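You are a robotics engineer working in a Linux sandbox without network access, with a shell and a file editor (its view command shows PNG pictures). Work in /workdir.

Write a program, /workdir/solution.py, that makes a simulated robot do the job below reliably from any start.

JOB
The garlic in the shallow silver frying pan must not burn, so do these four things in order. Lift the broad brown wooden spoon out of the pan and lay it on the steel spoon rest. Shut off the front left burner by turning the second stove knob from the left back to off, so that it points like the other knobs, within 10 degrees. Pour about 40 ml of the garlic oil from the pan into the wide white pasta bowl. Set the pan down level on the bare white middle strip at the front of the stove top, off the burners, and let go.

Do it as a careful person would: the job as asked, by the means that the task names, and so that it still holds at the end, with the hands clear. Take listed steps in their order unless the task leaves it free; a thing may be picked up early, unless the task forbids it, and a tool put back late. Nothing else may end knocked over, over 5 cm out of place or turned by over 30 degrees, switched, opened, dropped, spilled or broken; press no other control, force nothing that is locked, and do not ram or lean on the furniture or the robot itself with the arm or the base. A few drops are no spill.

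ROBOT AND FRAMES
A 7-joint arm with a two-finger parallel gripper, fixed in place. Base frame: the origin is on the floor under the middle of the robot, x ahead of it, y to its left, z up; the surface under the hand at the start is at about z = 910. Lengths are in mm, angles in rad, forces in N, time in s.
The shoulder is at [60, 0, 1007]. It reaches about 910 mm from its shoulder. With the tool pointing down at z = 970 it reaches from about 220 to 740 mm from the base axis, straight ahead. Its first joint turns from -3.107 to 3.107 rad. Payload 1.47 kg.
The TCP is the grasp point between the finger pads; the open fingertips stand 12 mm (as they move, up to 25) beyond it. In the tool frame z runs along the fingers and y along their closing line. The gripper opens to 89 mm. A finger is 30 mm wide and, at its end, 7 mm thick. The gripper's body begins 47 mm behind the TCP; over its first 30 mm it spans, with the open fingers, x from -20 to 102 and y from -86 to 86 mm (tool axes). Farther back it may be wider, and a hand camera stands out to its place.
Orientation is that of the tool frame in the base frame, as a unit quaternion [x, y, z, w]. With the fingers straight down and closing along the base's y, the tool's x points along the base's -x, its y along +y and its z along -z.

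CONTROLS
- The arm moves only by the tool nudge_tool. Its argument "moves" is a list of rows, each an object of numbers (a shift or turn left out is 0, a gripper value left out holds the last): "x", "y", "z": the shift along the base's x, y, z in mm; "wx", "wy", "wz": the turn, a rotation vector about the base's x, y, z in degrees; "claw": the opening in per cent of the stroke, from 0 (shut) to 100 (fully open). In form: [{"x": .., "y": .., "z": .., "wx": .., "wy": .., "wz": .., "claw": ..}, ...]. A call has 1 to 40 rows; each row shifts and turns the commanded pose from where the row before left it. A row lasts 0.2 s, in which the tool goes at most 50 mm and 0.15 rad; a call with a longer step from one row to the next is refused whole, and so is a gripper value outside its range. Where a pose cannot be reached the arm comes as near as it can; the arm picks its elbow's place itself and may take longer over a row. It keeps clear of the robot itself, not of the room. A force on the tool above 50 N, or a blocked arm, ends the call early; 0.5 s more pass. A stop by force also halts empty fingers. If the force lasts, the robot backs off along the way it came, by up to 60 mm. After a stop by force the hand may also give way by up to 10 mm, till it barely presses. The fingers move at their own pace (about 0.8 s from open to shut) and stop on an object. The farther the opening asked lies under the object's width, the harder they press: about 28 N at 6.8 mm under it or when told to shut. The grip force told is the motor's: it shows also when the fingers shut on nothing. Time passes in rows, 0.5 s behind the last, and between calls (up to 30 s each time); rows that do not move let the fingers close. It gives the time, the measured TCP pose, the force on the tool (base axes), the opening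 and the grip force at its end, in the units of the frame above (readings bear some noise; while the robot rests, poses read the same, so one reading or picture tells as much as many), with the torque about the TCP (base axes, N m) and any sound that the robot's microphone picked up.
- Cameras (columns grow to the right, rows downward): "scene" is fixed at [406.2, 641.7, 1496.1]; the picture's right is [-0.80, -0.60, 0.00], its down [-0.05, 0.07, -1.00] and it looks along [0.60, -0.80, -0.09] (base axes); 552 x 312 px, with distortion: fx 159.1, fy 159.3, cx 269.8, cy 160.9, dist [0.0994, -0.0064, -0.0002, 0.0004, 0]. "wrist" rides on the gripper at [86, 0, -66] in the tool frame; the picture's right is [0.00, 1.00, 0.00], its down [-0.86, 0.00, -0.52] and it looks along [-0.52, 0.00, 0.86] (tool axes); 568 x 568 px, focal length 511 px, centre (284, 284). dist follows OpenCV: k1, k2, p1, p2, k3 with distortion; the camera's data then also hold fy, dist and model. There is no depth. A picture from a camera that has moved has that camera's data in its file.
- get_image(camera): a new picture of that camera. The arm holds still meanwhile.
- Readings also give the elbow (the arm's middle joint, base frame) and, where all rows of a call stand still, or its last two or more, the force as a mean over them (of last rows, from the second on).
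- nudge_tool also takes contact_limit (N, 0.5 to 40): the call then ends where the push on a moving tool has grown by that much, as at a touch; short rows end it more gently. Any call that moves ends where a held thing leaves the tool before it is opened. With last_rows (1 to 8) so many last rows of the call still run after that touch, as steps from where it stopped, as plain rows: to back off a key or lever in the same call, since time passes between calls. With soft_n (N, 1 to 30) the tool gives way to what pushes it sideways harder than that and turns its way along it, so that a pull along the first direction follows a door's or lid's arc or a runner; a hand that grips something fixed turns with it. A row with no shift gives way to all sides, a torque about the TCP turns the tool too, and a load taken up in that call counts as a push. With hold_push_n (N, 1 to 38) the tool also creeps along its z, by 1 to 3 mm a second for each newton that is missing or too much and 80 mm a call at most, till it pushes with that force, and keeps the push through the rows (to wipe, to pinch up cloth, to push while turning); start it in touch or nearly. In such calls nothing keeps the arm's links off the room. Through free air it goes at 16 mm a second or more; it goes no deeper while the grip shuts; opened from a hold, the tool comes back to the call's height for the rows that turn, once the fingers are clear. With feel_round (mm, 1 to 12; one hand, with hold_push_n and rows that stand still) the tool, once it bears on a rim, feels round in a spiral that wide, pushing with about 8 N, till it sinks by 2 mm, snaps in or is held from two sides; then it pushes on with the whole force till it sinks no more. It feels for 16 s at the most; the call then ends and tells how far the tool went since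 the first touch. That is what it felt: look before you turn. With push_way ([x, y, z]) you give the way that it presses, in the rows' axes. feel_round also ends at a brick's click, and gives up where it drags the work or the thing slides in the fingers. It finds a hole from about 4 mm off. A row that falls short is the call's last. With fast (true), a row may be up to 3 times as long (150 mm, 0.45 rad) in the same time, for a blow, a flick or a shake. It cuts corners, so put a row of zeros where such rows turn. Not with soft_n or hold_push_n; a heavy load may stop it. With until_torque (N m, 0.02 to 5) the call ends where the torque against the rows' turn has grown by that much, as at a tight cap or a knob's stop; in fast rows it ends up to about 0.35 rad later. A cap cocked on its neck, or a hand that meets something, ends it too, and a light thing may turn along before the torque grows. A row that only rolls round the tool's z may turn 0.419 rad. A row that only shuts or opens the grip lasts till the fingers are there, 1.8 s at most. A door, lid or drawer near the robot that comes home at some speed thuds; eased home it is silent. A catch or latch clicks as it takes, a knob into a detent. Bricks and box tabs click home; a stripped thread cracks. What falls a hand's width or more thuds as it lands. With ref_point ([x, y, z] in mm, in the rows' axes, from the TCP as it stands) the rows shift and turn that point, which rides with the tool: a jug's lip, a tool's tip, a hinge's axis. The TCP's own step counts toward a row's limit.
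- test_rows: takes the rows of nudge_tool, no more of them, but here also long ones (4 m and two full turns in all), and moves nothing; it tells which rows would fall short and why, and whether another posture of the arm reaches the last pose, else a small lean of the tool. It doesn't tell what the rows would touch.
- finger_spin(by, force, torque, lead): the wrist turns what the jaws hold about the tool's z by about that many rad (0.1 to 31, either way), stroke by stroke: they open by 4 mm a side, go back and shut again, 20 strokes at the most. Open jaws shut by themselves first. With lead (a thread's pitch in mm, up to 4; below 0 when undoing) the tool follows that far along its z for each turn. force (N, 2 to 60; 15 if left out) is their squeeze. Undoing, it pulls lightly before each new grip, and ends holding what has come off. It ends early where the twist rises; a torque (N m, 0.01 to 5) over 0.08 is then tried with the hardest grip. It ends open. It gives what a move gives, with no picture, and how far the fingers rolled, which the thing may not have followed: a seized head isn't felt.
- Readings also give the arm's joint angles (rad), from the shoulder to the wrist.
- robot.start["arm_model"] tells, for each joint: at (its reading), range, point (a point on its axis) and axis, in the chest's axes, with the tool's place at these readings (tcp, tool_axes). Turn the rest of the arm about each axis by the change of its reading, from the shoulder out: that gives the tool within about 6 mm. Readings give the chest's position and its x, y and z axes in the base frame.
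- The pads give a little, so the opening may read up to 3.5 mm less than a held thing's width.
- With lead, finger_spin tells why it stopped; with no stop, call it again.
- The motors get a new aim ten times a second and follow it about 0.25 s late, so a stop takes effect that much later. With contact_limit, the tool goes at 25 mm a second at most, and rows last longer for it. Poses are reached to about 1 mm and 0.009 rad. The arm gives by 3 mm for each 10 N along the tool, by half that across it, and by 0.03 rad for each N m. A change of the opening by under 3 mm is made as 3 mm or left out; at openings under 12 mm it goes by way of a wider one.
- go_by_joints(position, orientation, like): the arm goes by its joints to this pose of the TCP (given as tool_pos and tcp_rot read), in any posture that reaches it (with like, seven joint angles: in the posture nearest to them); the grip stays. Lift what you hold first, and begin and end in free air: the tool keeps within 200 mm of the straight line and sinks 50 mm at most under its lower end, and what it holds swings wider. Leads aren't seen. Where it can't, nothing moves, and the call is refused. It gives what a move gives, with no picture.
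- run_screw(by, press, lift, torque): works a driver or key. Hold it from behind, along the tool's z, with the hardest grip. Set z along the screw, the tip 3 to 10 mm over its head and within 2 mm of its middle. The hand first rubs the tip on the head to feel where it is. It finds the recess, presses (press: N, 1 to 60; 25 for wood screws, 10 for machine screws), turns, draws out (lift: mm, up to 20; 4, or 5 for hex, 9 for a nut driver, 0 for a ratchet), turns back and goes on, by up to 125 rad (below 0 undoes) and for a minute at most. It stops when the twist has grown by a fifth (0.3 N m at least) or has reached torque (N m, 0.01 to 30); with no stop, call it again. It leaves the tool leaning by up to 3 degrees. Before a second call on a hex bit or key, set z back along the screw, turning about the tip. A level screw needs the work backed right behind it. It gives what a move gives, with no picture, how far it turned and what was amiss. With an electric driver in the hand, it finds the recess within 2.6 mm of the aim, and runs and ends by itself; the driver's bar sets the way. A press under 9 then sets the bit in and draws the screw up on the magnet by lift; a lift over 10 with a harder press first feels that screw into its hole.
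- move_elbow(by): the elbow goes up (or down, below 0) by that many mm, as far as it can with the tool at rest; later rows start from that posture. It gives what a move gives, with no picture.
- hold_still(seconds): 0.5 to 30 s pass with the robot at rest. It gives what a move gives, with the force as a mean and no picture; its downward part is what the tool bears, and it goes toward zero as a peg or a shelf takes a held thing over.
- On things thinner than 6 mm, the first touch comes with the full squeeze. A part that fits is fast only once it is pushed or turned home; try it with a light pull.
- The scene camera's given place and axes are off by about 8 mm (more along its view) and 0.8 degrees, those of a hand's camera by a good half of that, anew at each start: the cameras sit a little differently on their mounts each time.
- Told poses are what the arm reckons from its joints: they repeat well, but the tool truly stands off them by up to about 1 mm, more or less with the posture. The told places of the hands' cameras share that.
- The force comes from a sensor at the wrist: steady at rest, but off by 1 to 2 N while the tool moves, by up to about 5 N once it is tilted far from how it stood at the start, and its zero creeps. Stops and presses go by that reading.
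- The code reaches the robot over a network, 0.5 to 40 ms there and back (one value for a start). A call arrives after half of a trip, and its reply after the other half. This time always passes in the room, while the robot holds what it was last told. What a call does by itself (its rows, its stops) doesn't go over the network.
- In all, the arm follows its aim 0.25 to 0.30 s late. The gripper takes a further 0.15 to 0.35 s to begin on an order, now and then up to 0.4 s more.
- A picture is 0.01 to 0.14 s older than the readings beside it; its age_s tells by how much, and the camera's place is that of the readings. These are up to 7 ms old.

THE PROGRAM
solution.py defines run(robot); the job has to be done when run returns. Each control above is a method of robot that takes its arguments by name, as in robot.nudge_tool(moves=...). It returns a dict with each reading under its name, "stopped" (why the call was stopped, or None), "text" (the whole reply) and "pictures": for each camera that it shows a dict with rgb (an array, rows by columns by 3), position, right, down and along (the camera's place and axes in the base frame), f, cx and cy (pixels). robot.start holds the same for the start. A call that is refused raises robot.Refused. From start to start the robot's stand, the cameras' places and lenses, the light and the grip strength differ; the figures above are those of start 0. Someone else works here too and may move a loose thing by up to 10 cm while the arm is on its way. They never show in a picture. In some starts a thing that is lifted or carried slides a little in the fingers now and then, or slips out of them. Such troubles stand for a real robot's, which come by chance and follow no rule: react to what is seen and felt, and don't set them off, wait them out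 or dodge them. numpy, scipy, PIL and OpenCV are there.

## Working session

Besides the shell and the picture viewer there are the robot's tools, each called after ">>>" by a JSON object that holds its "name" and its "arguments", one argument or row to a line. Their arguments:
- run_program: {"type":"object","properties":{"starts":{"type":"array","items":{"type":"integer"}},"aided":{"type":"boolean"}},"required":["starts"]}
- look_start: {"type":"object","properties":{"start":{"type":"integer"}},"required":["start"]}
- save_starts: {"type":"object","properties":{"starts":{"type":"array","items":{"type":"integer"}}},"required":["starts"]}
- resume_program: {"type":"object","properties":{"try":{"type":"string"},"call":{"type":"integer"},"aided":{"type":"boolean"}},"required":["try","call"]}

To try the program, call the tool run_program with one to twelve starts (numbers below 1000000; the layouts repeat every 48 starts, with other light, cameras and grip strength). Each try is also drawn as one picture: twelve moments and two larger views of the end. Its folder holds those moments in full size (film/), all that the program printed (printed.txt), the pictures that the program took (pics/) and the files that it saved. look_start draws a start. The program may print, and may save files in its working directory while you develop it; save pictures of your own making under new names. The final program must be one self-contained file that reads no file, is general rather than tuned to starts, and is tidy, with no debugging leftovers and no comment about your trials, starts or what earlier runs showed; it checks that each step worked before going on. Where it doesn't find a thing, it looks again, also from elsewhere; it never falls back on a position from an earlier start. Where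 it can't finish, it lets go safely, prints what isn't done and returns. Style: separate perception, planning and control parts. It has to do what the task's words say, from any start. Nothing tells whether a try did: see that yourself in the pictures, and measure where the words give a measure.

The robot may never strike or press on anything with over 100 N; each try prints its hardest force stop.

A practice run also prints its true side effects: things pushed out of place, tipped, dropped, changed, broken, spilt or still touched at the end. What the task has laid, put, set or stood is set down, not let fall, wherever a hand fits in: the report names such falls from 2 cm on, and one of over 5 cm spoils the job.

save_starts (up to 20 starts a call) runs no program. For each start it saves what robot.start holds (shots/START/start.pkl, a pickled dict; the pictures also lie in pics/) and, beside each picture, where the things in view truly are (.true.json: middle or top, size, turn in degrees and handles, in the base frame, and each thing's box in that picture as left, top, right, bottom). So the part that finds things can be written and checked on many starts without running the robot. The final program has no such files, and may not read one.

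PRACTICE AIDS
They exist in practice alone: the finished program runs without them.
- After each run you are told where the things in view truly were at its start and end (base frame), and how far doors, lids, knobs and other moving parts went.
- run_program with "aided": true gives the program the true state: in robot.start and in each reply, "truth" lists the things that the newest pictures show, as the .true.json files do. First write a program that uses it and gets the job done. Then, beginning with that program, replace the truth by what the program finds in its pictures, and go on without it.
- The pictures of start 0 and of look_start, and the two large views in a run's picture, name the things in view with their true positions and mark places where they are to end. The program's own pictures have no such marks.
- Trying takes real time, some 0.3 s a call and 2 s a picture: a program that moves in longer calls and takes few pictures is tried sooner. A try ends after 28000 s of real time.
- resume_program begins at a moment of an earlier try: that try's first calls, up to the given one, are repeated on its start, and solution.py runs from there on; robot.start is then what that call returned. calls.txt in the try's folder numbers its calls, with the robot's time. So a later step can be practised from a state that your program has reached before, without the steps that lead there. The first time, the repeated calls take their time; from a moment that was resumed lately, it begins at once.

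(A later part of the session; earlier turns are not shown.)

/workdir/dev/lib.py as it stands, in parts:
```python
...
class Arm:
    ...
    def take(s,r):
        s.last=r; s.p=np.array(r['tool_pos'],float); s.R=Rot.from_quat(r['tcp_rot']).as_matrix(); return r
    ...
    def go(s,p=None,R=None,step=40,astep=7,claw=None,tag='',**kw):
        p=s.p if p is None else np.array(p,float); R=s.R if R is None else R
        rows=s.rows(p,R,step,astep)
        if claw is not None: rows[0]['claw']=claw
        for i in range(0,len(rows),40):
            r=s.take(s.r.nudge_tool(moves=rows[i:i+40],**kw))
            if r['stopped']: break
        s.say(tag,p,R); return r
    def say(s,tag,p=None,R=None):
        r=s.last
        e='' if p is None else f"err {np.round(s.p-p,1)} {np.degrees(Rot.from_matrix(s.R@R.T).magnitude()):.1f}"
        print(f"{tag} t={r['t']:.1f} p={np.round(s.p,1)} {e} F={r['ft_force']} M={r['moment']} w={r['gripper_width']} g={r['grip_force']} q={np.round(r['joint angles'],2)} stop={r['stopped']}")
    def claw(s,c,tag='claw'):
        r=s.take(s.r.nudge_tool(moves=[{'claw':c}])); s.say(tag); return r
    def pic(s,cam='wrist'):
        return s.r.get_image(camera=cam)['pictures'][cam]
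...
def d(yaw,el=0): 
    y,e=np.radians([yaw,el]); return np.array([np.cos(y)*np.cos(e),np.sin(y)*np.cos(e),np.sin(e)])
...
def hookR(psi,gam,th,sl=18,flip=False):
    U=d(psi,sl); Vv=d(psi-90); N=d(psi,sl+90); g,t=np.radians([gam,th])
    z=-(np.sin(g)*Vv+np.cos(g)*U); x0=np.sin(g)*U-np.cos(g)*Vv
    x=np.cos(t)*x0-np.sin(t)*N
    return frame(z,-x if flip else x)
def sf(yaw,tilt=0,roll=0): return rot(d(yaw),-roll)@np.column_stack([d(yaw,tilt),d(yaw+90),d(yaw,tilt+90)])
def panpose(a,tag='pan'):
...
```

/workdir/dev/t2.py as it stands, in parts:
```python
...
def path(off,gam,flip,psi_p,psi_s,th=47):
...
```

>>> {"name": "resume_program", "arguments": {
  "try": "020_start0",
  "call": 45,
  "aided": true
}}

```text
start 0: the program ran to its end; ended at 272 s after 103 calls; force stops 0; side effects: none; picture: runs/023_start0/film.png
truly, at the start (base frame, mm): wooden spoon middle [369.0, -452.0, 985.0], turned 147.0 degrees; spoon rest middle [252.0, -711.0, 930.0], turned -91.0 degrees; front left burner knob middle [485.0, -303.0, 838.0], turned to 90.0 degrees (shut 0.0, open 165.0); frying pan middle [408.0, -429.0, 978.0], turned 152.0 degrees; pasta bowl middle [62.0, -469.0, 956.0], turned 180.0 degrees; stove middle strip top [281.0, -435.0, 914.0], turned 180.0 degrees; burner grate middle [62.0, -472.0, 922.0], turned 180.0 degrees; stock pot lid middle [62.0, -699.0, 1094.0], turned -90.0 degrees; stock pot middle [62.0, -699.0, 1003.0], turned -90.0 degrees; burner grate middle [62.0, -696.0, 922.0], turned 0.0 degrees; oven knob middle [283.0, -303.0, 838.0], turned to 0.0 degrees (shut 0.0, open 265.0); burner grate middle [500.0, -472.0, 922.0], turned -180.0 degrees
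truly, at the end (base frame, mm): wooden spoon middle [248.0, -663.0, 943.0], turned 89.0 degrees; spoon rest middle [252.0, -711.0, 930.0], turned -91.0 degrees; front left burner knob middle [485.0, -303.0, 838.0], turned to -0.0 degrees (shut 0.0, open 165.0); frying pan middle [408.0, -429.0, 978.0], turned 152.0 degrees; pasta bowl middle [62.0, -469.0, 956.0], turned 180.0 degrees; stove middle strip top [281.0, -435.0, 914.0], turned 180.0 degrees; burner grate middle [500.0, -472.0, 922.0], turned -180.0 degrees; oven knob middle [283.0, -303.0, 838.0], turned to 0.0 degrees (shut 0.0, open 265.0); back left burner knob middle [585.0, -303.0, 838.0], turned to 0.0 degrees (shut 0.0, open 165.0); burner grate middle [62.0, -472.0, 922.0], turned 180.0 degrees; saucepan middle [425.0, -684.0, 993.0], turned 155.0 degrees; cast iron griddle middle [552.0, -699.0, 1027.0], turned 30.0 degrees; stock pot middle [62.0, -699.0, 1003.0], turned -90.0 degrees; stock pot lid middle [62.0, -699.0, 1094.0], turned -90.0 degrees
truly, parts that move: front left burner knob turns from 0 (shut) to 165 (open) degrees: 90 at the start, -0 to 90 on the way, -0 at the end; oven knob turns from 0 (shut) to 265 (open) degrees: 0 at the start, 0 to 0 on the way, 0 at the end; back left burner knob turns from 0 (shut) to 165 (open) degrees: 0 at the start, 0 to 0 on the way, 0 at the end
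[0.564, -0.958, -1.028, 1.988, -0.813, 1.552, -1.436]
250 [250.2  -0.3  76.5] 9.8 [-0.3 -0.4  0.6] 0.0 True
240 [240.    0.   74.6] 9.7 [0.  0.1 0.2] 0.0 True
230 [230.3   0.6  72.8] 9.6 [0.  0.1 0.6] 0.0 True
220 [ 2.198e+02 -1.000e-01  7.010e+01] 8.8 [-0.1  0.2  0.3] 0.0 True
210 [210.3  -0.3  67.6] 7.9 [-0.4 -0.5  0.8] 0.0 True
207 [ 2.067e+02 -1.000e-01  6.670e+01] 7.7 [-0.4  0.   0.4] 0.0 True
204 [203.6   0.6  65.8] 7.3 [-0.2 -0.1  0.3] 0.0 True
201 [2.005e+02 1.000e-01 6.490e+01] 7.0 [-0.2 -0.1  0.5] 0.0 True
198 [197.4  -0.6  64.3] 6.9 [-0.2  0.1  0.4] 0.0 True
195 [1.951e+02 1.000e-01 6.310e+01] 6.1 [0.1 0.  0.5] 0.0 True
192 [192.3   0.3  62.6] 6.1 [-0.1  0.2  0.5] 0.0 True
189 [188.9   0.4  61.9] 6.0 [-0.4  0.   0.5] 0.0 True
186 [185.1  -0.5  60.3] 5.4 [-0.5 -0.6  0.6] 0.0 True
183 [182.8  -0.5  59.8] 5.6 [0.  0.1 0.5] 0.0 True
180 [179.6   0.5  58.8] 5.7 [-0.2 -0.2  0.5] 0.0 True
177 [177.    0.3  57.6] 5.4 [-0.2  0.1  0.7] 0.0 True
174 [173.8   1.   56.7] 5.5 [ 0.1 -0.   0.1] 0.0 True
171 [171.3   0.2  55.7] 5.3 [-0.4 -0.   0.5] 0.0 True
168 [167.3   0.   54.3] 5.3 [ 0.2 -0.1  0.1] 0.0 True
165 [165.4   0.2  53.5] 5.1 [-0.2 -0.3  0.6] 0.0 True
162 [1.621e+02 1.000e-01 5.240e+01] 5.1 [0.  0.1 0.4] 0.0 True
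159 [157.9  -0.4  51.1] 5.1 [0.  0.1 0.1] 0.0 True
156 [1.559e+02 1.000e-01 5.030e+01] 5.0 [-0.  -0.1  0.3] 0.0 True
153 [153.2   0.6  49.2] 4.8 [-0.3  0.2 -0.1] 0.0 True
w 290 24.8
w 260 24.8
w 230 24.4
w 205 22.8
w 185 20.8
w 175 20.0
w 170 19.2
w 165 18.8
w 160 18.4
  pan o=[ 497. -476.  933.] yaw=152.0 pitch=0.5 tilt=0 tcp in pan=[ 1.607e+02 -1.000e-01  6.810e+01]
```

```bash
cd /workdir; cat > dev/exp_grip.py <<'EOF'
import sys; sys.path.insert(0,'/workdir/dev')
from lib import *
bot=lambda u: np.interp(u,[140,187,225,270,330],[39.8,55.6,62.3,70.4,78])
top=lambda u: np.interp(u,[140,153,189,230,295,330],[44.6,49.2,61.9,72.8,83.8,88])
def exp(robot,u1,u2,gam,zc,under=3.5,tilts=(20,30,35,40,44,48,52,56,60)):
    a=Arm(robot); say=a.say
    a.say=lambda tag,p=None,R=None: print(f"{tag} t={a.last['t']} w={a.last['gripper_width']} g={a.last['grip_force']} e={np.linalg.norm(a.p-p) if p is not None else 0:.1f} {a.last['stopped'] or ''}",end=' ')
    D=np.array([u2-u1,top(u2)-bot(u1)]); w=np.sqrt(D@D-900); sl=np.degrees(np.arctan2(D[1],D[0])); th=np.degrees(np.arctan2(w,30))
    H=lambda th: hookR(152,gam,th,sl=sl,flip=True)
    G=np.array([497,-477,934.])+sf(152)@[(u1+u2)/2,0,(bot(u1)+top(u2))/2]-H(th)[:,2]*zc
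    print('w',w,'sl',sl,'th',th)
    R=H(th-14)
    a.go(G-R[:,2]*60+[0,0,3],R,claw=(w+8)/0.89)
    a.go(G+[0,0,3],R,step=10,tag='in',contact_limit=5); panpose(a)
    a.go(G,H(th),astep=3,tag='twist'); a.claw(max(0,w-under)/0.89); panpose(a)
    a.go(G+[0,0,20],H(th+2),step=3,astep=1,tag='lift'); panpose(a)
    a.go(G+[0,0,70],step=6,astep=1,tag='lift'); a.take(robot.hold_still(seconds=2)); a.pic()
    o,S=panpose(a)
    oT=a.R.T@(o-a.p); ST=a.R.T@S
    def cen(c,S,**k):
        R=S@ST.T; return a.go(np.array(c)-R@oT,R,**k)
    def put(lip,yaw,tilt,**k):
        S=sf(yaw,tilt); return cen(np.array(lip)-S@[-135,0,46],S,**k)
    cen([300,-400,1005],sf(100),step=8,astep=2); panpose(a)
    L=np.array([61.5,-469,0])+10*d(70)
    put(L+[0,0,1050],70,0,step=8,astep=2); panpose(a)
    for b in tilts:
        if put(L+[0,0,1015],70,b,step=5,astep=1)['stopped']: return
        a.take(robot.hold_still(seconds=1)); panpose(a)
        if a.last['grip_force']<3: return
    put(L+[0,0,1050],70,0,step=8,astep=2); panpose(a)
    cen([310,-450,1015],sf(115),step=12,astep=3); a.pic(); panpose(a)
EOF
cat > solution.py <<'EOF'
import sys; sys.path.insert(0,'/workdir/dev')
from exp_grip import *
def run(robot): exp(robot,190,250,88,7)
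EOF
```

```text
(no output)
```

>>> {"name": "resume_program", "arguments": {
  "try": "020_start0",
  "call": 45,
  "aided": true
}}

```text
start 0: the program ran to its end; ended at 105 s after 17 calls; force stops 0; side effects: frying pan is still touched; picture: runs/024_start0/film.png
truly, at the start (base frame, mm): wooden spoon middle [369.0, -452.0, 985.0], turned 147.0 degrees; spoon rest middle [252.0, -711.0, 930.0], turned -91.0 degrees; front left burner knob middle [485.0, -303.0, 838.0], turned to 90.0 degrees (shut 0.0, open 165.0); frying pan middle [408.0, -429.0, 978.0], turned 152.0 degrees; pasta bowl middle [62.0, -469.0, 956.0], turned 180.0 degrees; stove middle strip top [281.0, -435.0, 914.0], turned 180.0 degrees; burner grate middle [62.0, -472.0, 922.0], turned 180.0 degrees; stock pot lid middle [62.0, -699.0, 1094.0], turned -90.0 degrees; stock pot middle [62.0, -699.0, 1003.0], turned -90.0 degrees; burner grate middle [62.0, -696.0, 922.0], turned 0.0 degrees; oven knob middle [283.0, -303.0, 838.0], turned to 0.0 degrees (shut 0.0, open 265.0); burner grate middle [500.0, -472.0, 922.0], turned -180.0 degrees
truly, at the end (base frame, mm): wooden spoon middle [248.0, -663.0, 943.0], turned 89.0 degrees; spoon rest middle [252.0, -711.0, 930.0], turned -91.0 degrees; front left burner knob middle [485.0, -303.0, 838.0], turned to -0.0 degrees (shut 0.0, open 165.0); frying pan middle [120.0, -282.0, 1145.0], turned 63.0 degrees; pasta bowl middle [62.0, -469.0, 956.0], turned 180.0 degrees; stove middle strip top [281.0, -435.0, 914.0], turned 180.0 degrees; burner grate middle [62.0, -472.0, 922.0], turned -180.0 degrees; oven knob middle [283.0, -303.0, 838.0], turned to 0.0 degrees (shut 0.0, open 265.0)
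truly, parts that move: front left burner knob turns from 0 (shut) to 165 (open) degrees: 90 at the start, -0 to 90 on the way, -0 at the end; oven knob turns from 0 (shut) to 265 (open) degrees: 0 at the start, 0 to 0 on the way, 0 at the end; back left burner knob turns from 0 (shut) to 165 (open) degrees: 0 at the start, 0 to 0 on the way, 0 at the end
w 55.697664399647856 sl 18.482778634581887 th 61.69210738043259
 t=64.3 w=63.2 g=0.1 e=0.3  in t=67.2 w=63.2 g=0.0 e=0.6    pan o=[ 497. -476.  933.] yaw=152.0 pitch=0.5 tilt=0 tcp in pan=[221.1  -6.4  67.6]
twist t=68.8 w=63.2 g=0.1 e=0.3  claw t=72.1 w=54.0 g=14.9 e=0.0 stopped in row 1: the held thing left the tool; the commanded pose is now the measured one   pan o=[ 496. -475.  933.] yaw=152.0 pitch=0.6 tilt=0 tcp in pan=[219.4  -6.5  65.7]
lift t=73.5 w=62.4 g=2.9 e=6.7 stopped in row 6: the held thing left the tool; the commanded pose is now the measured one   pan o=[ 497. -476.  936.] yaw=152.0 pitch=2.8 tilt=2 tcp in pan=[223.1  -5.8  66.6]
lift t=76.0 w=57.6 g=22.0 e=1.1    pan o=[ 497. -477. 1000.] yaw=152.0 pitch=0.9 tilt=1 tcp in pan=[222.1  -6.5  65.9]
 t=84.8 w=57.6 g=21.5 e=0.7    pan o=[ 301. -400. 1003.] yaw=100.0 pitch=0.5 tilt=1 tcp in pan=[221.7  -5.9  65.9]
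 t=88.6 w=57.6 g=21.7 e=1.8    pan o=[ 110. -334. 1003.] yaw=70.0 pitch=-0.3 tilt=1 tcp in pan=[221.7  -6.9  66.2]
 t=93.6 w=57.6 g=21.6 e=1.6    pan o=[ 115. -324. 1019.] yaw=70.0 pitch=20.1 tilt=20 tcp in pan=[222.   -6.4  66. ]
 t=98.4 w=57.2 g=16.5 e=0.8    pan o=[ 112. -329. 1042.] yaw=70.0 pitch=29.8 tilt=29 tcp in pan=[222.3  -6.7  66.1]
 t=102.6 w=55.5 g=14.1 e=1.8    pan o=[ 109. -336. 1058.] yaw=69.0 pitch=33.3 tilt=33 tcp in pan=[223.   -5.6  66.2]
 t=105.5 w=52.0 g=12.7 e=22.3 stopped in row 4: the held thing left the tool; the commanded pose is now the measured one
```

```bash
cd /workdir; cat > solution.py <<'EOF'
import sys; sys.path.insert(0,'/workdir/dev')
from exp_grip import *
def run(robot):
    a=Arm(robot); a.say=lambda *k:None
    o=np.array([497,-477,934.]); S=sf(152); U=d(152,12); N=d(152,102); V=d(62)
    def F():
        r=a.take(robot.nudge_tool(moves=[{'x':0}]*2)); return np.array(r['mean force'])
    first=True
    for th in (45,25,10,4):
        R=hookR(152,88,th,sl=12,flip=True); w=60 if th>40 else 42
        ys=R[:,1]*np.sign(R[2,1]); e=-(ys*w/2-R[:,0]*15)+R[:,2]*7
        P=o+S@[240,0,bot(240)]
        if first: a.go(P-e-R[:,2]*60-N*5,R,claw=w/0.89); first=False
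        a.go(P-e-N*5,R,step=10,claw=w/0.89); a.go(); F0=F()
        a.go(P-e+N*7,step=2); f=F()-F0; print('th',th,'lift',(np.array([U,V,N])@f).round(2))
        for D in (U*4,U*4,-U*4,-U*4,-U*4,-U*4,U*4,U*4):
            a.go(a.p+D,step=0.7); f=np.array([U,V,N])@(F()-F0); print('   ',np.sign(D@U),f.round(2),round(f[0]/-f[2],2),a.last['gripper_width'],end=''); panpose(a)
        a.go(P-e-N*5,R,step=2)
EOF
```

```text
(no output)
```

>>> {"name": "resume_program", "arguments": {
  "try": "020_start0",
  "call": 45,
  "aided": true
}}

```text
start 0: the program ran to its end; ended at 181 s after 89 calls; force stops 0; side effects: none; picture: runs/025_start0/film.png
truly, at the start (base frame, mm): wooden spoon middle [369.0, -452.0, 985.0], turned 147.0 degrees; spoon rest middle [252.0, -711.0, 930.0], turned -91.0 degrees; front left burner knob middle [485.0, -303.0, 838.0], turned to 90.0 degrees (shut 0.0, open 165.0); frying pan middle [408.0, -429.0, 978.0], turned 152.0 degrees; pasta bowl middle [62.0, -469.0, 956.0], turned 180.0 degrees; stove middle strip top [281.0, -435.0, 914.0], turned 180.0 degrees; burner grate middle [62.0, -472.0, 922.0], turned 180.0 degrees; stock pot lid middle [62.0, -699.0, 1094.0], turned -90.0 degrees; stock pot middle [62.0, -699.0, 1003.0], turned -90.0 degrees; burner grate middle [62.0, -696.0, 922.0], turned 0.0 degrees; oven knob middle [283.0, -303.0, 838.0], turned to 0.0 degrees (shut 0.0, open 265.0); burner grate middle [500.0, -472.0, 922.0], turned -180.0 degrees
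truly, at the end (base frame, mm): spoon rest middle [252.0, -711.0, 930.0], turned -91.0 degrees; front left burner knob middle [485.0, -303.0, 838.0], turned to -0.0 degrees (shut 0.0, open 165.0); frying pan middle [417.0, -432.0, 978.0], turned 151.0 degrees; pasta bowl middle [62.0, -469.0, 956.0], turned 180.0 degrees; oven knob middle [283.0, -303.0, 838.0], turned to 0.0 degrees (shut 0.0, open 265.0); burner grate middle [62.0, -472.0, 922.0], turned 180.0 degrees; burner grate middle [500.0, -473.0, 922.0], turned 180.0 degrees; back left burner knob middle [585.0, -303.0, 838.0], turned to 0.0 degrees (shut 0.0, open 165.0); stock pot middle [62.0, -699.0, 1003.0], turned -90.0 degrees; saucepan middle [425.0, -684.0, 993.0], turned 155.0 degrees; stock pot lid middle [62.0, -699.0, 1094.0], turned -90.0 degrees; burner grate middle [62.0, -696.0, 922.0], turned 0.0 degrees; burner grate middle [500.0, -696.0, 922.0], turned 0.0 degrees; cast iron griddle middle [552.0, -699.0, 1027.0], turned 30.0 degrees
truly, parts that move: front left burner knob turns from 0 (shut) to 165 (open) degrees: 90 at the start, -0 to 90 on the way, -0 at the end; oven knob turns from 0 (shut) to 265 (open) degrees: 0 at the start, 0 to 0 on the way, 0 at the end; back left burner knob turns from 0 (shut) to 165 (open) degrees: 0 at the start, 0 to 0 on the way, 0 at the end
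an o=[ 503. -478.  935.] yaw=152.0 pitch=1.3 tilt=1 tcp in pan=[262.3  -4.2  81.4]
    -1.0 [ 0.61  0.14 -3.41] 0.18 42.8  pan o=[ 504. -478.  935.] yaw=152.0 pitch=1.2 tilt=1 tcp in pan=[258.9  -4.2  80.8]
    1.0 [-1.18  0.07 -3.39] -0.35 42.8  pan o=[ 504. -478.  935.] yaw=152.0 pitch=1.3 tilt=1 tcp in pan=[262.   -4.4  81. ]
    1.0 [-1.3   0.11 -3.37] -0.38 42.8  pan o=[ 504. -478.  935.] yaw=152.0 pitch=1.2 tilt=1 tcp in pan=[266.8  -4.   82.2]
th 10 lift [-0.56  0.23 -3.13]
    1.0 [-0.98 -0.05 -3.08] -0.32 42.8  pan o=[ 503. -480.  934.] yaw=151.0 pitch=1.2 tilt=1 tcp in pan=[265.2  -1.1  87.4]
    1.0 [-0.55 -0.07 -3.09] -0.18 42.8  pan o=[ 503. -480.  934.] yaw=151.0 pitch=1.2 tilt=1 tcp in pan=[269.5  -1.3  88.2]
    -1.0 [ 0.8   0.08 -3.16] 0.25 42.8  pan o=[ 503. -480.  934.] yaw=151.0 pitch=1.3 tilt=1 tcp in pan=[266.3  -1.   87.2]
    -1.0 [ 0.99 -0.08 -3.11] 0.32 42.8  pan o=[ 504. -481.  934.] yaw=151.0 pitch=1.2 tilt=1 tcp in pan=[263.7  -1.4  87.1]
    -1.0 [ 0.69  0.19 -3.07] 0.22 42.8  pan o=[ 505. -479.  934.] yaw=152.0 pitch=1.2 tilt=1 tcp in pan=[259.7  -4.1  86.3]
    -1.0 [ 0.82 -0.02 -3.09] 0.26 42.8  pan o=[ 504. -480.  934.] yaw=151.0 pitch=1.3 tilt=1 tcp in pan=[255.2  -1.2  85.8]
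    1.0 [-0.65  0.02 -3.09] -0.21 42.8  pan o=[ 504. -480.  934.] yaw=151.0 pitch=1.3 tilt=1 tcp in pan=[258.3  -1.1  86.2]
    1.0 [-0.4   0.11 -2.97] -0.13 42.8  pan o=[ 504. -480.  934.] yaw=151.0 pitch=1.3 tilt=1 tcp in pan=[262.6  -0.7  86.9]
th 4 lift [-0.59  0.01 -3.41]
    1.0 [-0.71  0.   -3.33] -0.21 42.8  pan o=[ 504. -480.  934.] yaw=151.0 pitch=1.3 tilt=1 tcp in pan=[264.5  -1.5  88.9]
    1.0 [-0.73 -0.07 -3.3 ] -0.22 42.8  pan o=[ 504. -480.  934.] yaw=151.0 pitch=1.3 tilt=1 tcp in pan=[268.5  -1.3  89.6]
    -1.0 [ 0.83 -0.1  -3.19] 0.26 42.8  pan o=[ 505. -480.  934.] yaw=151.0 pitch=1.2 tilt=1 tcp in pan=[265.3  -0.9  89.4]
    -1.0 [ 0.48 -0.07 -3.43] 0.14 42.8  pan o=[ 505. -481.  934.] yaw=151.0 pitch=1.3 tilt=1 tcp in pan=[262.4  -1.6  88.4]
    -1.0 [ 0.87  0.19 -3.19] 0.27 42.8  pan o=[ 506. -481.  935.] yaw=151.0 pitch=1.3 tilt=1 tcp in pan=[258.6  -1.1  87.4]
    -1.0 [ 0.75 -0.02 -3.31] 0.23 42.8  pan o=[ 506. -481.  935.] yaw=151.0 pitch=1.3 tilt=1 tcp in pan=[254.7  -1.3  86.8]
    1.0 [-1.06 -0.09 -3.3 ] -0.32 42.8  pan o=[ 506. -481.  934.] yaw=151.0 pitch=1.3 tilt=1 tcp in pan=[258.5  -1.6  88.2]
    1.0 [-0.66 -0.25 -3.2 ] -0.21 42.8  pan o=[ 506. -481.  934.] yaw=151.0 pitch=1.3 tilt=1 tcp in pan=[262.8  -1.5  88.1]
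```

```bash
cd /workdir; cut -c1-200 runs/025_start0/printed.txt | head -12
```

```text
th 45 lift [-1.17 -0.06 -3.37]
    1.0 [-1.27 -0.01 -3.24] -0.39 60.8  pan o=[ 497. -476.  934.] yaw=152.0 pitch=1.6 tilt=1 tcp in pan=[274.3  -5.   80.9]
    1.0 [-1.31 -0.02 -3.27] -0.4 60.8  pan o=[ 497. -476.  935.] yaw=152.0 pitch=1.3 tilt=1 tcp in pan=[277.6  -4.8  82.1]
    -1.0 [ 0.84 -0.03 -3.15] 0.27 60.8  pan o=[ 497. -476.  934.] yaw=152.0 pitch=1.7 tilt=1 tcp in pan=[275.  -5.  81.]
    -1.0 [ 0.92  0.17 -3.17] 0.29 60.8  pan o=[ 498. -477.  934.] yaw=152.0 pitch=1.6 tilt=1 tcp in pan=[272.1  -4.7  81. ]
    -1.0 [ 0.57  0.05 -3.28] 0.17 60.8  pan o=[ 498. -477.  934.] yaw=152.0 pitch=1.7 tilt=1 tcp in pan=[267.7  -5.1  80. ]
    -1.0 [ 0.68  0.04 -3.31] 0.21 60.8  pan o=[ 499. -477.  934.] yaw=152.0 pitch=1.7 tilt=1 tcp in pan=[265.   -4.5  79.5]
    1.0 [-0.76 -0.04 -3.19] -0.24 60.8  pan o=[ 499. -477.  934.] yaw=152.0 pitch=1.7 tilt=1 tcp in pan=[268.5  -5.   80.2]
    1.0 [-1.3   0.06 -3.27] -0.4 60.8  pan o=[ 499. -477.  934.] yaw=152.0 pitch=1.7 tilt=1 tcp in pan=[272.4  -4.7  80.1]
th 25 lift [ 0.67 -0.03 -3.42]
    1.0 [-0.35  0.02 -3.32] -0.1 42.8  pan o=[ 499. -477.  934.] yaw=152.0 pitch=1.7 tilt=1 tcp in pan=[266.3  -5.1  81.4]
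    1.0 [-1.16 -0.02 -3.41] -0.34 42.8  pan o=[ 500. -477.  935.] yaw=152.0 pitch=1.3 tilt=1 tcp in pan=[270.4  -4.7  83.1]
```

```bash
cd /workdir; ls; ls dev runs 2>/dev/null | head -80; cat dev/lib.py; cat dev/exp_grip.py; cat solution.py
```

```text
dev
pics
runs
shots
solution.py
start0
dev:
__pycache__
ba.py
exp_grip.py
geo.py
kin.py
lib.py
m1.py
m2.py
m3.py
m4.py
mont.py
t1.py
t2.py
tab.py

runs:
002_start1
005_start0
006_start0
007_start0
008_start0
009_start0
010_start0
011_start0
012_start0
013_start0
014_start0
015_start0
016_start0
017_start0
018_start0
019_start0
020_start0
021_start0
022_start0
023_start0
024_start0
025_start0
import numpy as np, time, pickle
from scipy.spatial.transform import Rotation as Rot
def unit(v):
    v=np.asarray(v,float); return v/np.linalg.norm(v)
def frame(z,x):
    z=unit(z); x=np.asarray(x,float); x=unit(x-z*(x@z)); return np.column_stack([x,np.cross(z,x),z])
def rot(axis,deg): return Rot.from_rotvec(unit(axis)*np.radians(deg)).as_matrix()
CAM=np.array([86,0,-66.]); CAMR=np.column_stack([[0,1,0],unit([-0.856,0,-0.517]),unit([-0.517,0,0.856])])
def campose(eye,target,down):
    a=unit(np.array(target,float)-eye); d=np.array(down,float); d=unit(d-a*(d@a)); r=np.cross(d,a)
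    R=np.column_stack([r,d,a])@CAMR.T
    return np.array(eye,float)-R@CAM,R
class Arm:
    def __init__(s,robot):
        s.r=robot; s.take(robot.start)
    def take(s,r):
        s.last=r; s.p=np.array(r['tool_pos'],float); s.R=Rot.from_quat(r['tcp_rot']).as_matrix(); return r
    def rows(s,p,R,step=40,astep=7,p0=None,R0=None):
        p0=s.p if p0 is None else p0; R0=s.R if R0 is None else R0
        d=np.array(p,float)-p0; w=np.degrees(Rot.from_matrix(R@R0.T).as_rotvec())
        n=int(max(1,np.ceil(np.linalg.norm(d)/step),np.ceil(np.linalg.norm(w)/astep)))
        return [dict(zip(('x','y','z','wx','wy','wz'),map(float,np.r_[d,w]/n))) for _ in range(n)]
    def go(s,p=None,R=None,step=40,astep=7,claw=None,tag='',**kw):
        p=s.p if p is None else np.array(p,float); R=s.R if R is None else R
        rows=s.rows(p,R,step,astep)
        if claw is not None: rows[0]['claw']=claw
        for i in range(0,len(rows),40):
            r=s.take(s.r.nudge_tool(moves=rows[i:i+40],**kw))
            if r['stopped']: break
        s.say(tag,p,R); return r
    def say(s,tag,p=None,R=None):
        r=s.last
        e='' if p is None else f"err {np.round(s.p-p,1)} {np.degrees(Rot.from_matrix(s.R@R.T).magnitude()):.1f}"
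        print(f"{tag} t={r['t']:.1f} p={np.round(s.p,1)} {e} F={r['ft_force']} M={r['moment']} w={r['gripper_width']} g={r['grip_force']} q={np.round(r['joint angles'],2)} stop={r['stopped']}")
    def claw(s,c,tag='claw'):
        r=s.take(s.r.nudge_tool(moves=[{'claw':c}])); s.say(tag); return r
    def pic(s,cam='wrist'):
        return s.r.get_image(camera=cam)['pictures'][cam]
    def look(s,eye,target,down,tag='look'):
        p,R=campose(np.array(eye,float),target,down); s.go(p,R,tag=tag); return s.pic()
def jgo(a,p,R,like=None,tag='jgo'):
    kw={} if like is None else dict(like=[float(x) for x in like])
    try:
        a.take(a.r.go_by_joints(position=[float(x) for x in p],orientation=[float(x) for x in Rot.from_matrix(R).as_quat()],**kw))
    except a.r.Refused as e:
        print(tag,'refused',e); return False
    a.say(tag,np.array(p,float),R); return True
def d(yaw,el=0): 
    y,e=np.radians([yaw,el]); return np.array([np.cos(y)*np.cos(e),np.sin(y)*np.cos(e),np.sin(e)])
def pitched(yaw,pitch):
    "tool points away from direction yaw, down by pitch; camera on top/far side"
    return frame(-d(yaw,pitch),d(yaw,pitch+90))
def orbit(a,t,yaw,el,dist,tag='o'):
    t=np.array(t,float); eye=t+dist*d(yaw,el)
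    return a.look(eye,t,d(yaw,el-90),tag=f'{tag} {yaw} {el}')
def truth(r,*names):
    for t in r.get('truth',[]):
        if any(n in t['name'] for n in names): print('   ',{k:v for k,v in t.items() if k not in('box',)})
def tget(a,name,cam='wrist'):
    r=a.r.get_image(camera=cam)
    for t in r.get('truth',[]):
        if t['name']==name: return t
def hookR(psi,gam,th,sl=18,flip=False):
    U=d(psi,sl); Vv=d(psi-90); N=d(psi,sl+90); g,t=np.radians([gam,th])
    z=-(np.sin(g)*Vv+np.cos(g)*U); x0=np.sin(g)*U-np.cos(g)*Vv
    x=np.cos(t)*x0-np.sin(t)*N
    return frame(z,-x if flip else x)
def sf(yaw,tilt=0,roll=0): return rot(d(yaw),-roll)@np.column_stack([d(yaw,tilt),d(yaw+90),d(yaw,tilt+90)])
def panpose(a,tag='pan'):
    t=[t for t in a.last.get('truth',[]) if t['name']=='frying pan']
    if not t: print('no pan'); return
    t=t[0]; c=np.array(t['centre']); h=np.array(t['handles'][0])-c
    pitch=np.degrees(np.arcsin(h[2]/np.linalg.norm(h)))-10.9
    S=sf(t['yaw'],pitch); o=c-S@[101.5,0,44]
    print(f"  {tag} o={o.round(0)} yaw={t['yaw']} pitch={pitch:.1f} tilt={t['tilt']} tcp in pan={(S.T@(a.p-o)).round(1)}")
    return o,S
import sys; sys.path.insert(0,'/workdir/dev')
from lib import *
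bot=lambda u: np.interp(u,[140,187,225,270,330],[39.8,55.6,62.3,70.4,78])
top=lambda u: np.interp(u,[140,153,189,230,295,330],[44.6,49.2,61.9,72.8,83.8,88])
def exp(robot,u1,u2,gam,zc,under=3.5,tilts=(20,30,35,40,44,48,52,56,60)):
    a=Arm(robot); say=a.say
    a.say=lambda tag,p=None,R=None: print(f"{tag} t={a.last['t']} w={a.last['gripper_width']} g={a.last['grip_force']} e={np.linalg.norm(a.p-p) if p is not None else 0:.1f} {a.last['stopped'] or ''}",end=' ')
    D=np.array([u2-u1,top(u2)-bot(u1)]); w=np.sqrt(D@D-900); sl=np.degrees(np.arctan2(D[1],D[0])); th=np.degrees(np.arctan2(w,30))
    H=lambda th: hookR(152,gam,th,sl=sl,flip=True)
    G=np.array([497,-477,934.])+sf(152)@[(u1+u2)/2,0,(bot(u1)+top(u2))/2]-H(th)[:,2]*zc
    print('w',w,'sl',sl,'th',th)
    R=H(th-14)
    a.go(G-R[:,2]*60+[0,0,3],R,claw=(w+8)/0.89)
    a.go(G+[0,0,3],R,step=10,tag='in',contact_limit=5); panpose(a)
    a.go(G,H(th),astep=3,tag='twist'); a.claw(max(0,w-under)/0.89); panpose(a)
    a.go(G+[0,0,20],H(th+2),step=3,astep=1,tag='lift'); panpose(a)
    a.go(G+[0,0,70],step=6,astep=1,tag='lift'); a.take(robot.hold_still(seconds=2)); a.pic()
    o,S=panpose(a)
    oT=a.R.T@(o-a.p); ST=a.R.T@S
    def cen(c,S,**k):
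        R=S@ST.T; return a.go(np.array(c)-R@oT,R,**k)
    def put(lip,yaw,tilt,**k):
        S=sf(yaw,tilt); return cen(np.array(lip)-S@[-135,0,46],S,**k)
    cen([300,-400,1005],sf(100),step=8,astep=2); panpose(a)
    L=np.array([61.5,-469,0])+10*d(70)
    put(L+[0,0,1050],70,0,step=8,astep=2); panpose(a)
    for b in tilts:
        if put(L+[0,0,1015],70,b,step=5,astep=1)['stopped']: return
        a.take(robot.hold_still(seconds=1)); panpose(a)
        if a.last['grip_force']<3: return
    put(L+[0,0,1050],70,0,step=8,astep=2); panpose(a)
    cen([310,-450,1015],sf(115),step=12,astep=3); a.pic(); panpose(a)
import sys; sys.path.insert(0,'/workdir/dev')
from exp_grip import *
def run(robot):
    a=Arm(robot); a.say=lambda *k:None
    o=np.array([497,-477,934.]); S=sf(152); U=d(152,12); N=d(152,102); V=d(62)
    def F():
        r=a.take(robot.nudge_tool(moves=[{'x':0}]*2)); return np.array(r['mean force'])
    first=True
    for th in (45,25,10,4):
        R=hookR(152,88,th,sl=12,flip=True); w=60 if th>40 else 42
        ys=R[:,1]*np.sign(R[2,1]); e=-(ys*w/2-R[:,0]*15)+R[:,2]*7
        P=o+S@[240,0,bot(240)]
        if first: a.go(P-e-R[:,2]*60-N*5,R,claw=w/0.89); first=False
        a.go(P-e-N*5,R,step=10,claw=w/0.89); a.go(); F0=F()
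        a.go(P-e+N*7,step=2); f=F()-F0; print('th',th,'lift',(np.array([U,V,N])@f).round(2))
        for D in (U*4,U*4,-U*4,-U*4,-U*4,-U*4,U*4,U*4):
            a.go(a.p+D,step=0.7); f=np.array([U,V,N])@(F()-F0); print('   ',np.sign(D@U),f.round(2),round(f[0]/-f[2],2),a.last['gripper_width'],end=''); panpose(a)
        a.go(P-e-N*5,R,step=2)
```

View /workdir/start0/pics/000_scene.png

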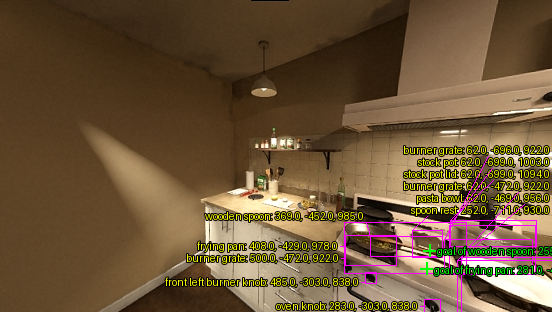

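```bash
cd /workdir; cat > solution.py <<'EOF'
import sys; sys.path.insert(0,'/workdir/dev')
from exp_grip import *
def run(robot):
    u1,u2,gam,zc=188,238,88,7
    a=Arm(robot)
    a.say=lambda tag,p=None,R=None: print(f"{tag} t={a.last['t']} w={a.last['gripper_width']} g={a.last['grip_force']} {a.last['stopped'] or ''}",end=' ')
    D=np.array([u2-u1,top(u2)-bot(u1)]); w=np.sqrt(D@D-900); sl=np.degrees(np.arctan2(D[1],D[0])); th=np.degrees(np.arctan2(w,30))
    H=lambda th: hookR(152,gam,th,sl=sl,flip=True)
    G=np.array([497,-477,934.])+sf(152)@[(u1+u2)/2,0,(bot(u1)+top(u2))/2]-H(th)[:,2]*zc
    print('w',w,'sl',sl,'th',th)
    R=H(th-14)
    a.go(G-R[:,2]*60+[0,0,3],R,claw=(w+8)/0.89)
    a.go(G+[0,0,3],R,step=10,tag='in',contact_limit=5); panpose(a)
    a.go(G,H(th),astep=3,tag='twist'); a.claw(max(0,w-3)/0.89); panpose(a)
    a.claw(0); panpose(a)
    a.go(G+[0,0,20],H(th+2),step=3,astep=1,tag='lift'); panpose(a)
    a.go(G+[0,0,70],step=6,astep=1,tag='lift'); a.take(robot.hold_still(seconds=2)); a.pic()
    o,S=panpose(a)
    st={}
    def upd():
        o,S=panpose(a); st['oT']=a.R.T@(o-a.p); st['ST']=a.R.T@S
    upd()
    def cen(c,S,**k):
        R=S@st['ST'].T; return a.go(np.array(c)-R@st['oT'],R,**k)
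    def put(lip,yaw,tilt,**k):
        S=sf(yaw,tilt); return cen(np.array(lip)-S@[-135,0,46],S,**k)
    cen([300,-400,1005],sf(100),step=8,astep=2); upd()
    L=np.array([61.5,-469,0])+10*d(70)
    put(L+[0,0,1050],70,0,step=8,astep=2); upd()
    for b in (10,20,30,35,40,44,48,52,56,60):
        if put(L+[0,0,1015],70,b,step=5,astep=1)['stopped']: return
        a.take(robot.hold_still(seconds=1)); upd()
        if a.last['grip_force']<3: return
    for b in (45,30,15,0):
        put(L+[0,0,1040],70,b,step=8,astep=2); upd()
    cen([310,-450,1015],sf(115),step=12,astep=3); a.pic(); panpose(a)
EOF
```

```text
(no output)
```

>>> {"name": "resume_program", "arguments": {
  "try": "020_start0",
  "call": 45,
  "aided": true
}}

```text
start 0: the program ran to its end; ended at 154 s after 37 calls; force stops 0; side effects: frying pan is still touched; picture: runs/026_start0/film.png
truly, at the start (base frame, mm): wooden spoon middle [369.0, -452.0, 985.0], turned 147.0 degrees; spoon rest middle [252.0, -711.0, 930.0], turned -91.0 degrees; front left burner knob middle [485.0, -303.0, 838.0], turned to 90.0 degrees (shut 0.0, open 165.0); frying pan middle [408.0, -429.0, 978.0], turned 152.0 degrees; pasta bowl middle [62.0, -469.0, 956.0], turned 180.0 degrees; stove middle strip top [281.0, -435.0, 914.0], turned 180.0 degrees; burner grate middle [62.0, -472.0, 922.0], turned 180.0 degrees; stock pot lid middle [62.0, -699.0, 1094.0], turned -90.0 degrees; stock pot middle [62.0, -699.0, 1003.0], turned -90.0 degrees; burner grate middle [62.0, -696.0, 922.0], turned 0.0 degrees; oven knob middle [283.0, -303.0, 838.0], turned to 0.0 degrees (shut 0.0, open 265.0); burner grate middle [500.0, -472.0, 922.0], turned -180.0 degrees
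truly, at the end (base frame, mm): front left burner knob middle [485.0, -303.0, 838.0], turned to -0.0 degrees (shut 0.0, open 165.0); frying pan middle [271.0, -352.0, 1034.0], turned 118.0 degrees; pasta bowl middle [70.0, -469.0, 956.0], turned -173.0 degrees; oven knob middle [283.0, -303.0, 838.0], turned to 0.0 degrees (shut 0.0, open 265.0); burner grate middle [62.0, -473.0, 922.0], turned 180.0 degrees; burner grate middle [500.0, -472.0, 922.0], turned 180.0 degrees
truly, parts that move: front left burner knob turns from 0 (shut) to 165 (open) degrees: 90 at the start, -0 to 90 on the way, -0 at the end; oven knob turns from 0 (shut) to 265 (open) degrees: 0 at the start, 0 to 0 on the way, 0 at the end; back left burner knob turns from 0 (shut) to 165 (open) degrees: 0 at the start, 0 to 0 on the way, 0 at the end; hood light knob turns from 0 (shut) to 90 (open) degrees: 90 at the start, 90 to 90 on the way, 90 at the end
52.0 pitch=0.5 tilt=0 tcp in pan=[213.7  -6.1  67.6]
twist t=68.8 w=52.4 g=0.0  claw t=71.0 w=42.0 g=15.3    pan o=[ 497. -477.  934.] yaw=152.0 pitch=0.1 tilt=0 tcp in pan=[213.1  -7.5  64.6]
claw t=72.2 w=40.8 g=23.8    pan o=[ 497. -477.  935.] yaw=152.0 pitch=-0.3 tilt=1 tcp in pan=[212.9  -7.6  64.9]
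lift t=74.2 w=40.8 g=24.2    pan o=[ 501. -480.  981.] yaw=152.0 pitch=-6.4 tilt=7 tcp in pan=[213.   -7.1  64.3]
lift t=76.6 w=40.8 g=24.4    pan o=[ 503. -480. 1030.] yaw=152.0 pitch=-6.7 tilt=7 tcp in pan=[213.   -6.7  64.1]
  pan o=[ 503. -480. 1030.] yaw=152.0 pitch=-6.7 tilt=7 tcp in pan=[213.   -6.7  64.1]
 t=85.2 w=40.8 g=23.6    pan o=[ 301. -400. 1003.] yaw=100.0 pitch=0.5 tilt=2 tcp in pan=[212.8  -6.2  65. ]
 t=89.1 w=40.8 g=24.4    pan o=[ 113. -334. 1005.] yaw=71.0 pitch=-0.3 tilt=1 tcp in pan=[213.1  -8.3  64.5]
 t=92.6 w=40.8 g=24.1    pan o=[ 112. -327.  993.] yaw=69.0 pitch=9.6 tilt=9 tcp in pan=[212.9  -6.1  64.7]
 t=97.3 w=40.8 g=24.1    pan o=[ 112. -327. 1018.] yaw=70.0 pitch=19.9 tilt=20 tcp in pan=[213.   -6.8  64.6]
 t=101.9 w=40.8 g=24.2    pan o=[ 111. -328. 1043.] yaw=70.0 pitch=29.9 tilt=30 tcp in pan=[212.5  -7.5  64.5]
 t=105.5 w=33.5 g=27.7    pan o=[ 103. -353. 1071.] yaw=70.0 pitch=27.7 tilt=27 tcp in pan=[216.1  -7.6  65.4]
 t=110.2 w=19.6 g=26.1    pan o=[  80. -383. 1113.] yaw=66.0 pitch=21.4 tilt=21 tcp in pan=[219.8  -8.1  65.9]
 t=116.8 w=11.2 g=23.5    pan o=[  52. -379. 1127.] yaw=56.0 pitch=23.2 tilt=23 tcp in pan=[220.7  -4.8  65.2]
 t=124.7 w=11.6 g=24.4    pan o=[ 124. -326. 1070.] yaw=78.0 pitch=54.7 tilt=54 tcp in pan=[226.8  -4.8  67.2]
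 t=128.6 w=11.6 g=24.9    pan o=[ 108. -348. 1093.] yaw=70.0 pitch=52.2 tilt=52 tcp in pan=[227.2  -3.6  66.9]
 t=131.6 w=11.2 g=23.8    pan o=[ 102. -354. 1102.] yaw=70.0 pitch=55.4 tilt=55 tcp in pan=[226.5  -4.7  67.1]
 t=134.9 w=10.4 g=21.4    pan o=[ 100. -365. 1109.] yaw=70.0 pitch=58.5 tilt=58 tcp in pan=[226.9  -4.   67.8]
 t=139.2 w=12.4 g=26.5    pan o=[ 114. -326. 1095.] yaw=70.0 pitch=49.1 tilt=49 tcp in pan=[227.3  -3.5  66.8]
 t=143.2 w=18.4 g=23.9    pan o=[ 118. -301. 1037.] yaw=68.0 pitch=39.7 tilt=40 tcp in pan=[234.2  -3.   68.4]
 t=146.3 w=22.4 g=28.0    pan o=[ 121. -313. 1008.] yaw=71.0 pitch=21.3 tilt=22 tcp in pan=[235.4  -3.9  68. ]
 t=149.5 w=24.0 g=27.6    pan o=[ 114. -330.  985.] yaw=70.0 pitch=2.1 tilt=6 tcp in pan=[235.5  -1.7  68. ]
 t=153.8 w=31.2 g=27.7    pan o=[ 314. -433.  973.] yaw=118.0 pitch=10.2 tilt=12 tcp in pan=[237.3  -2.3  68.3]
```

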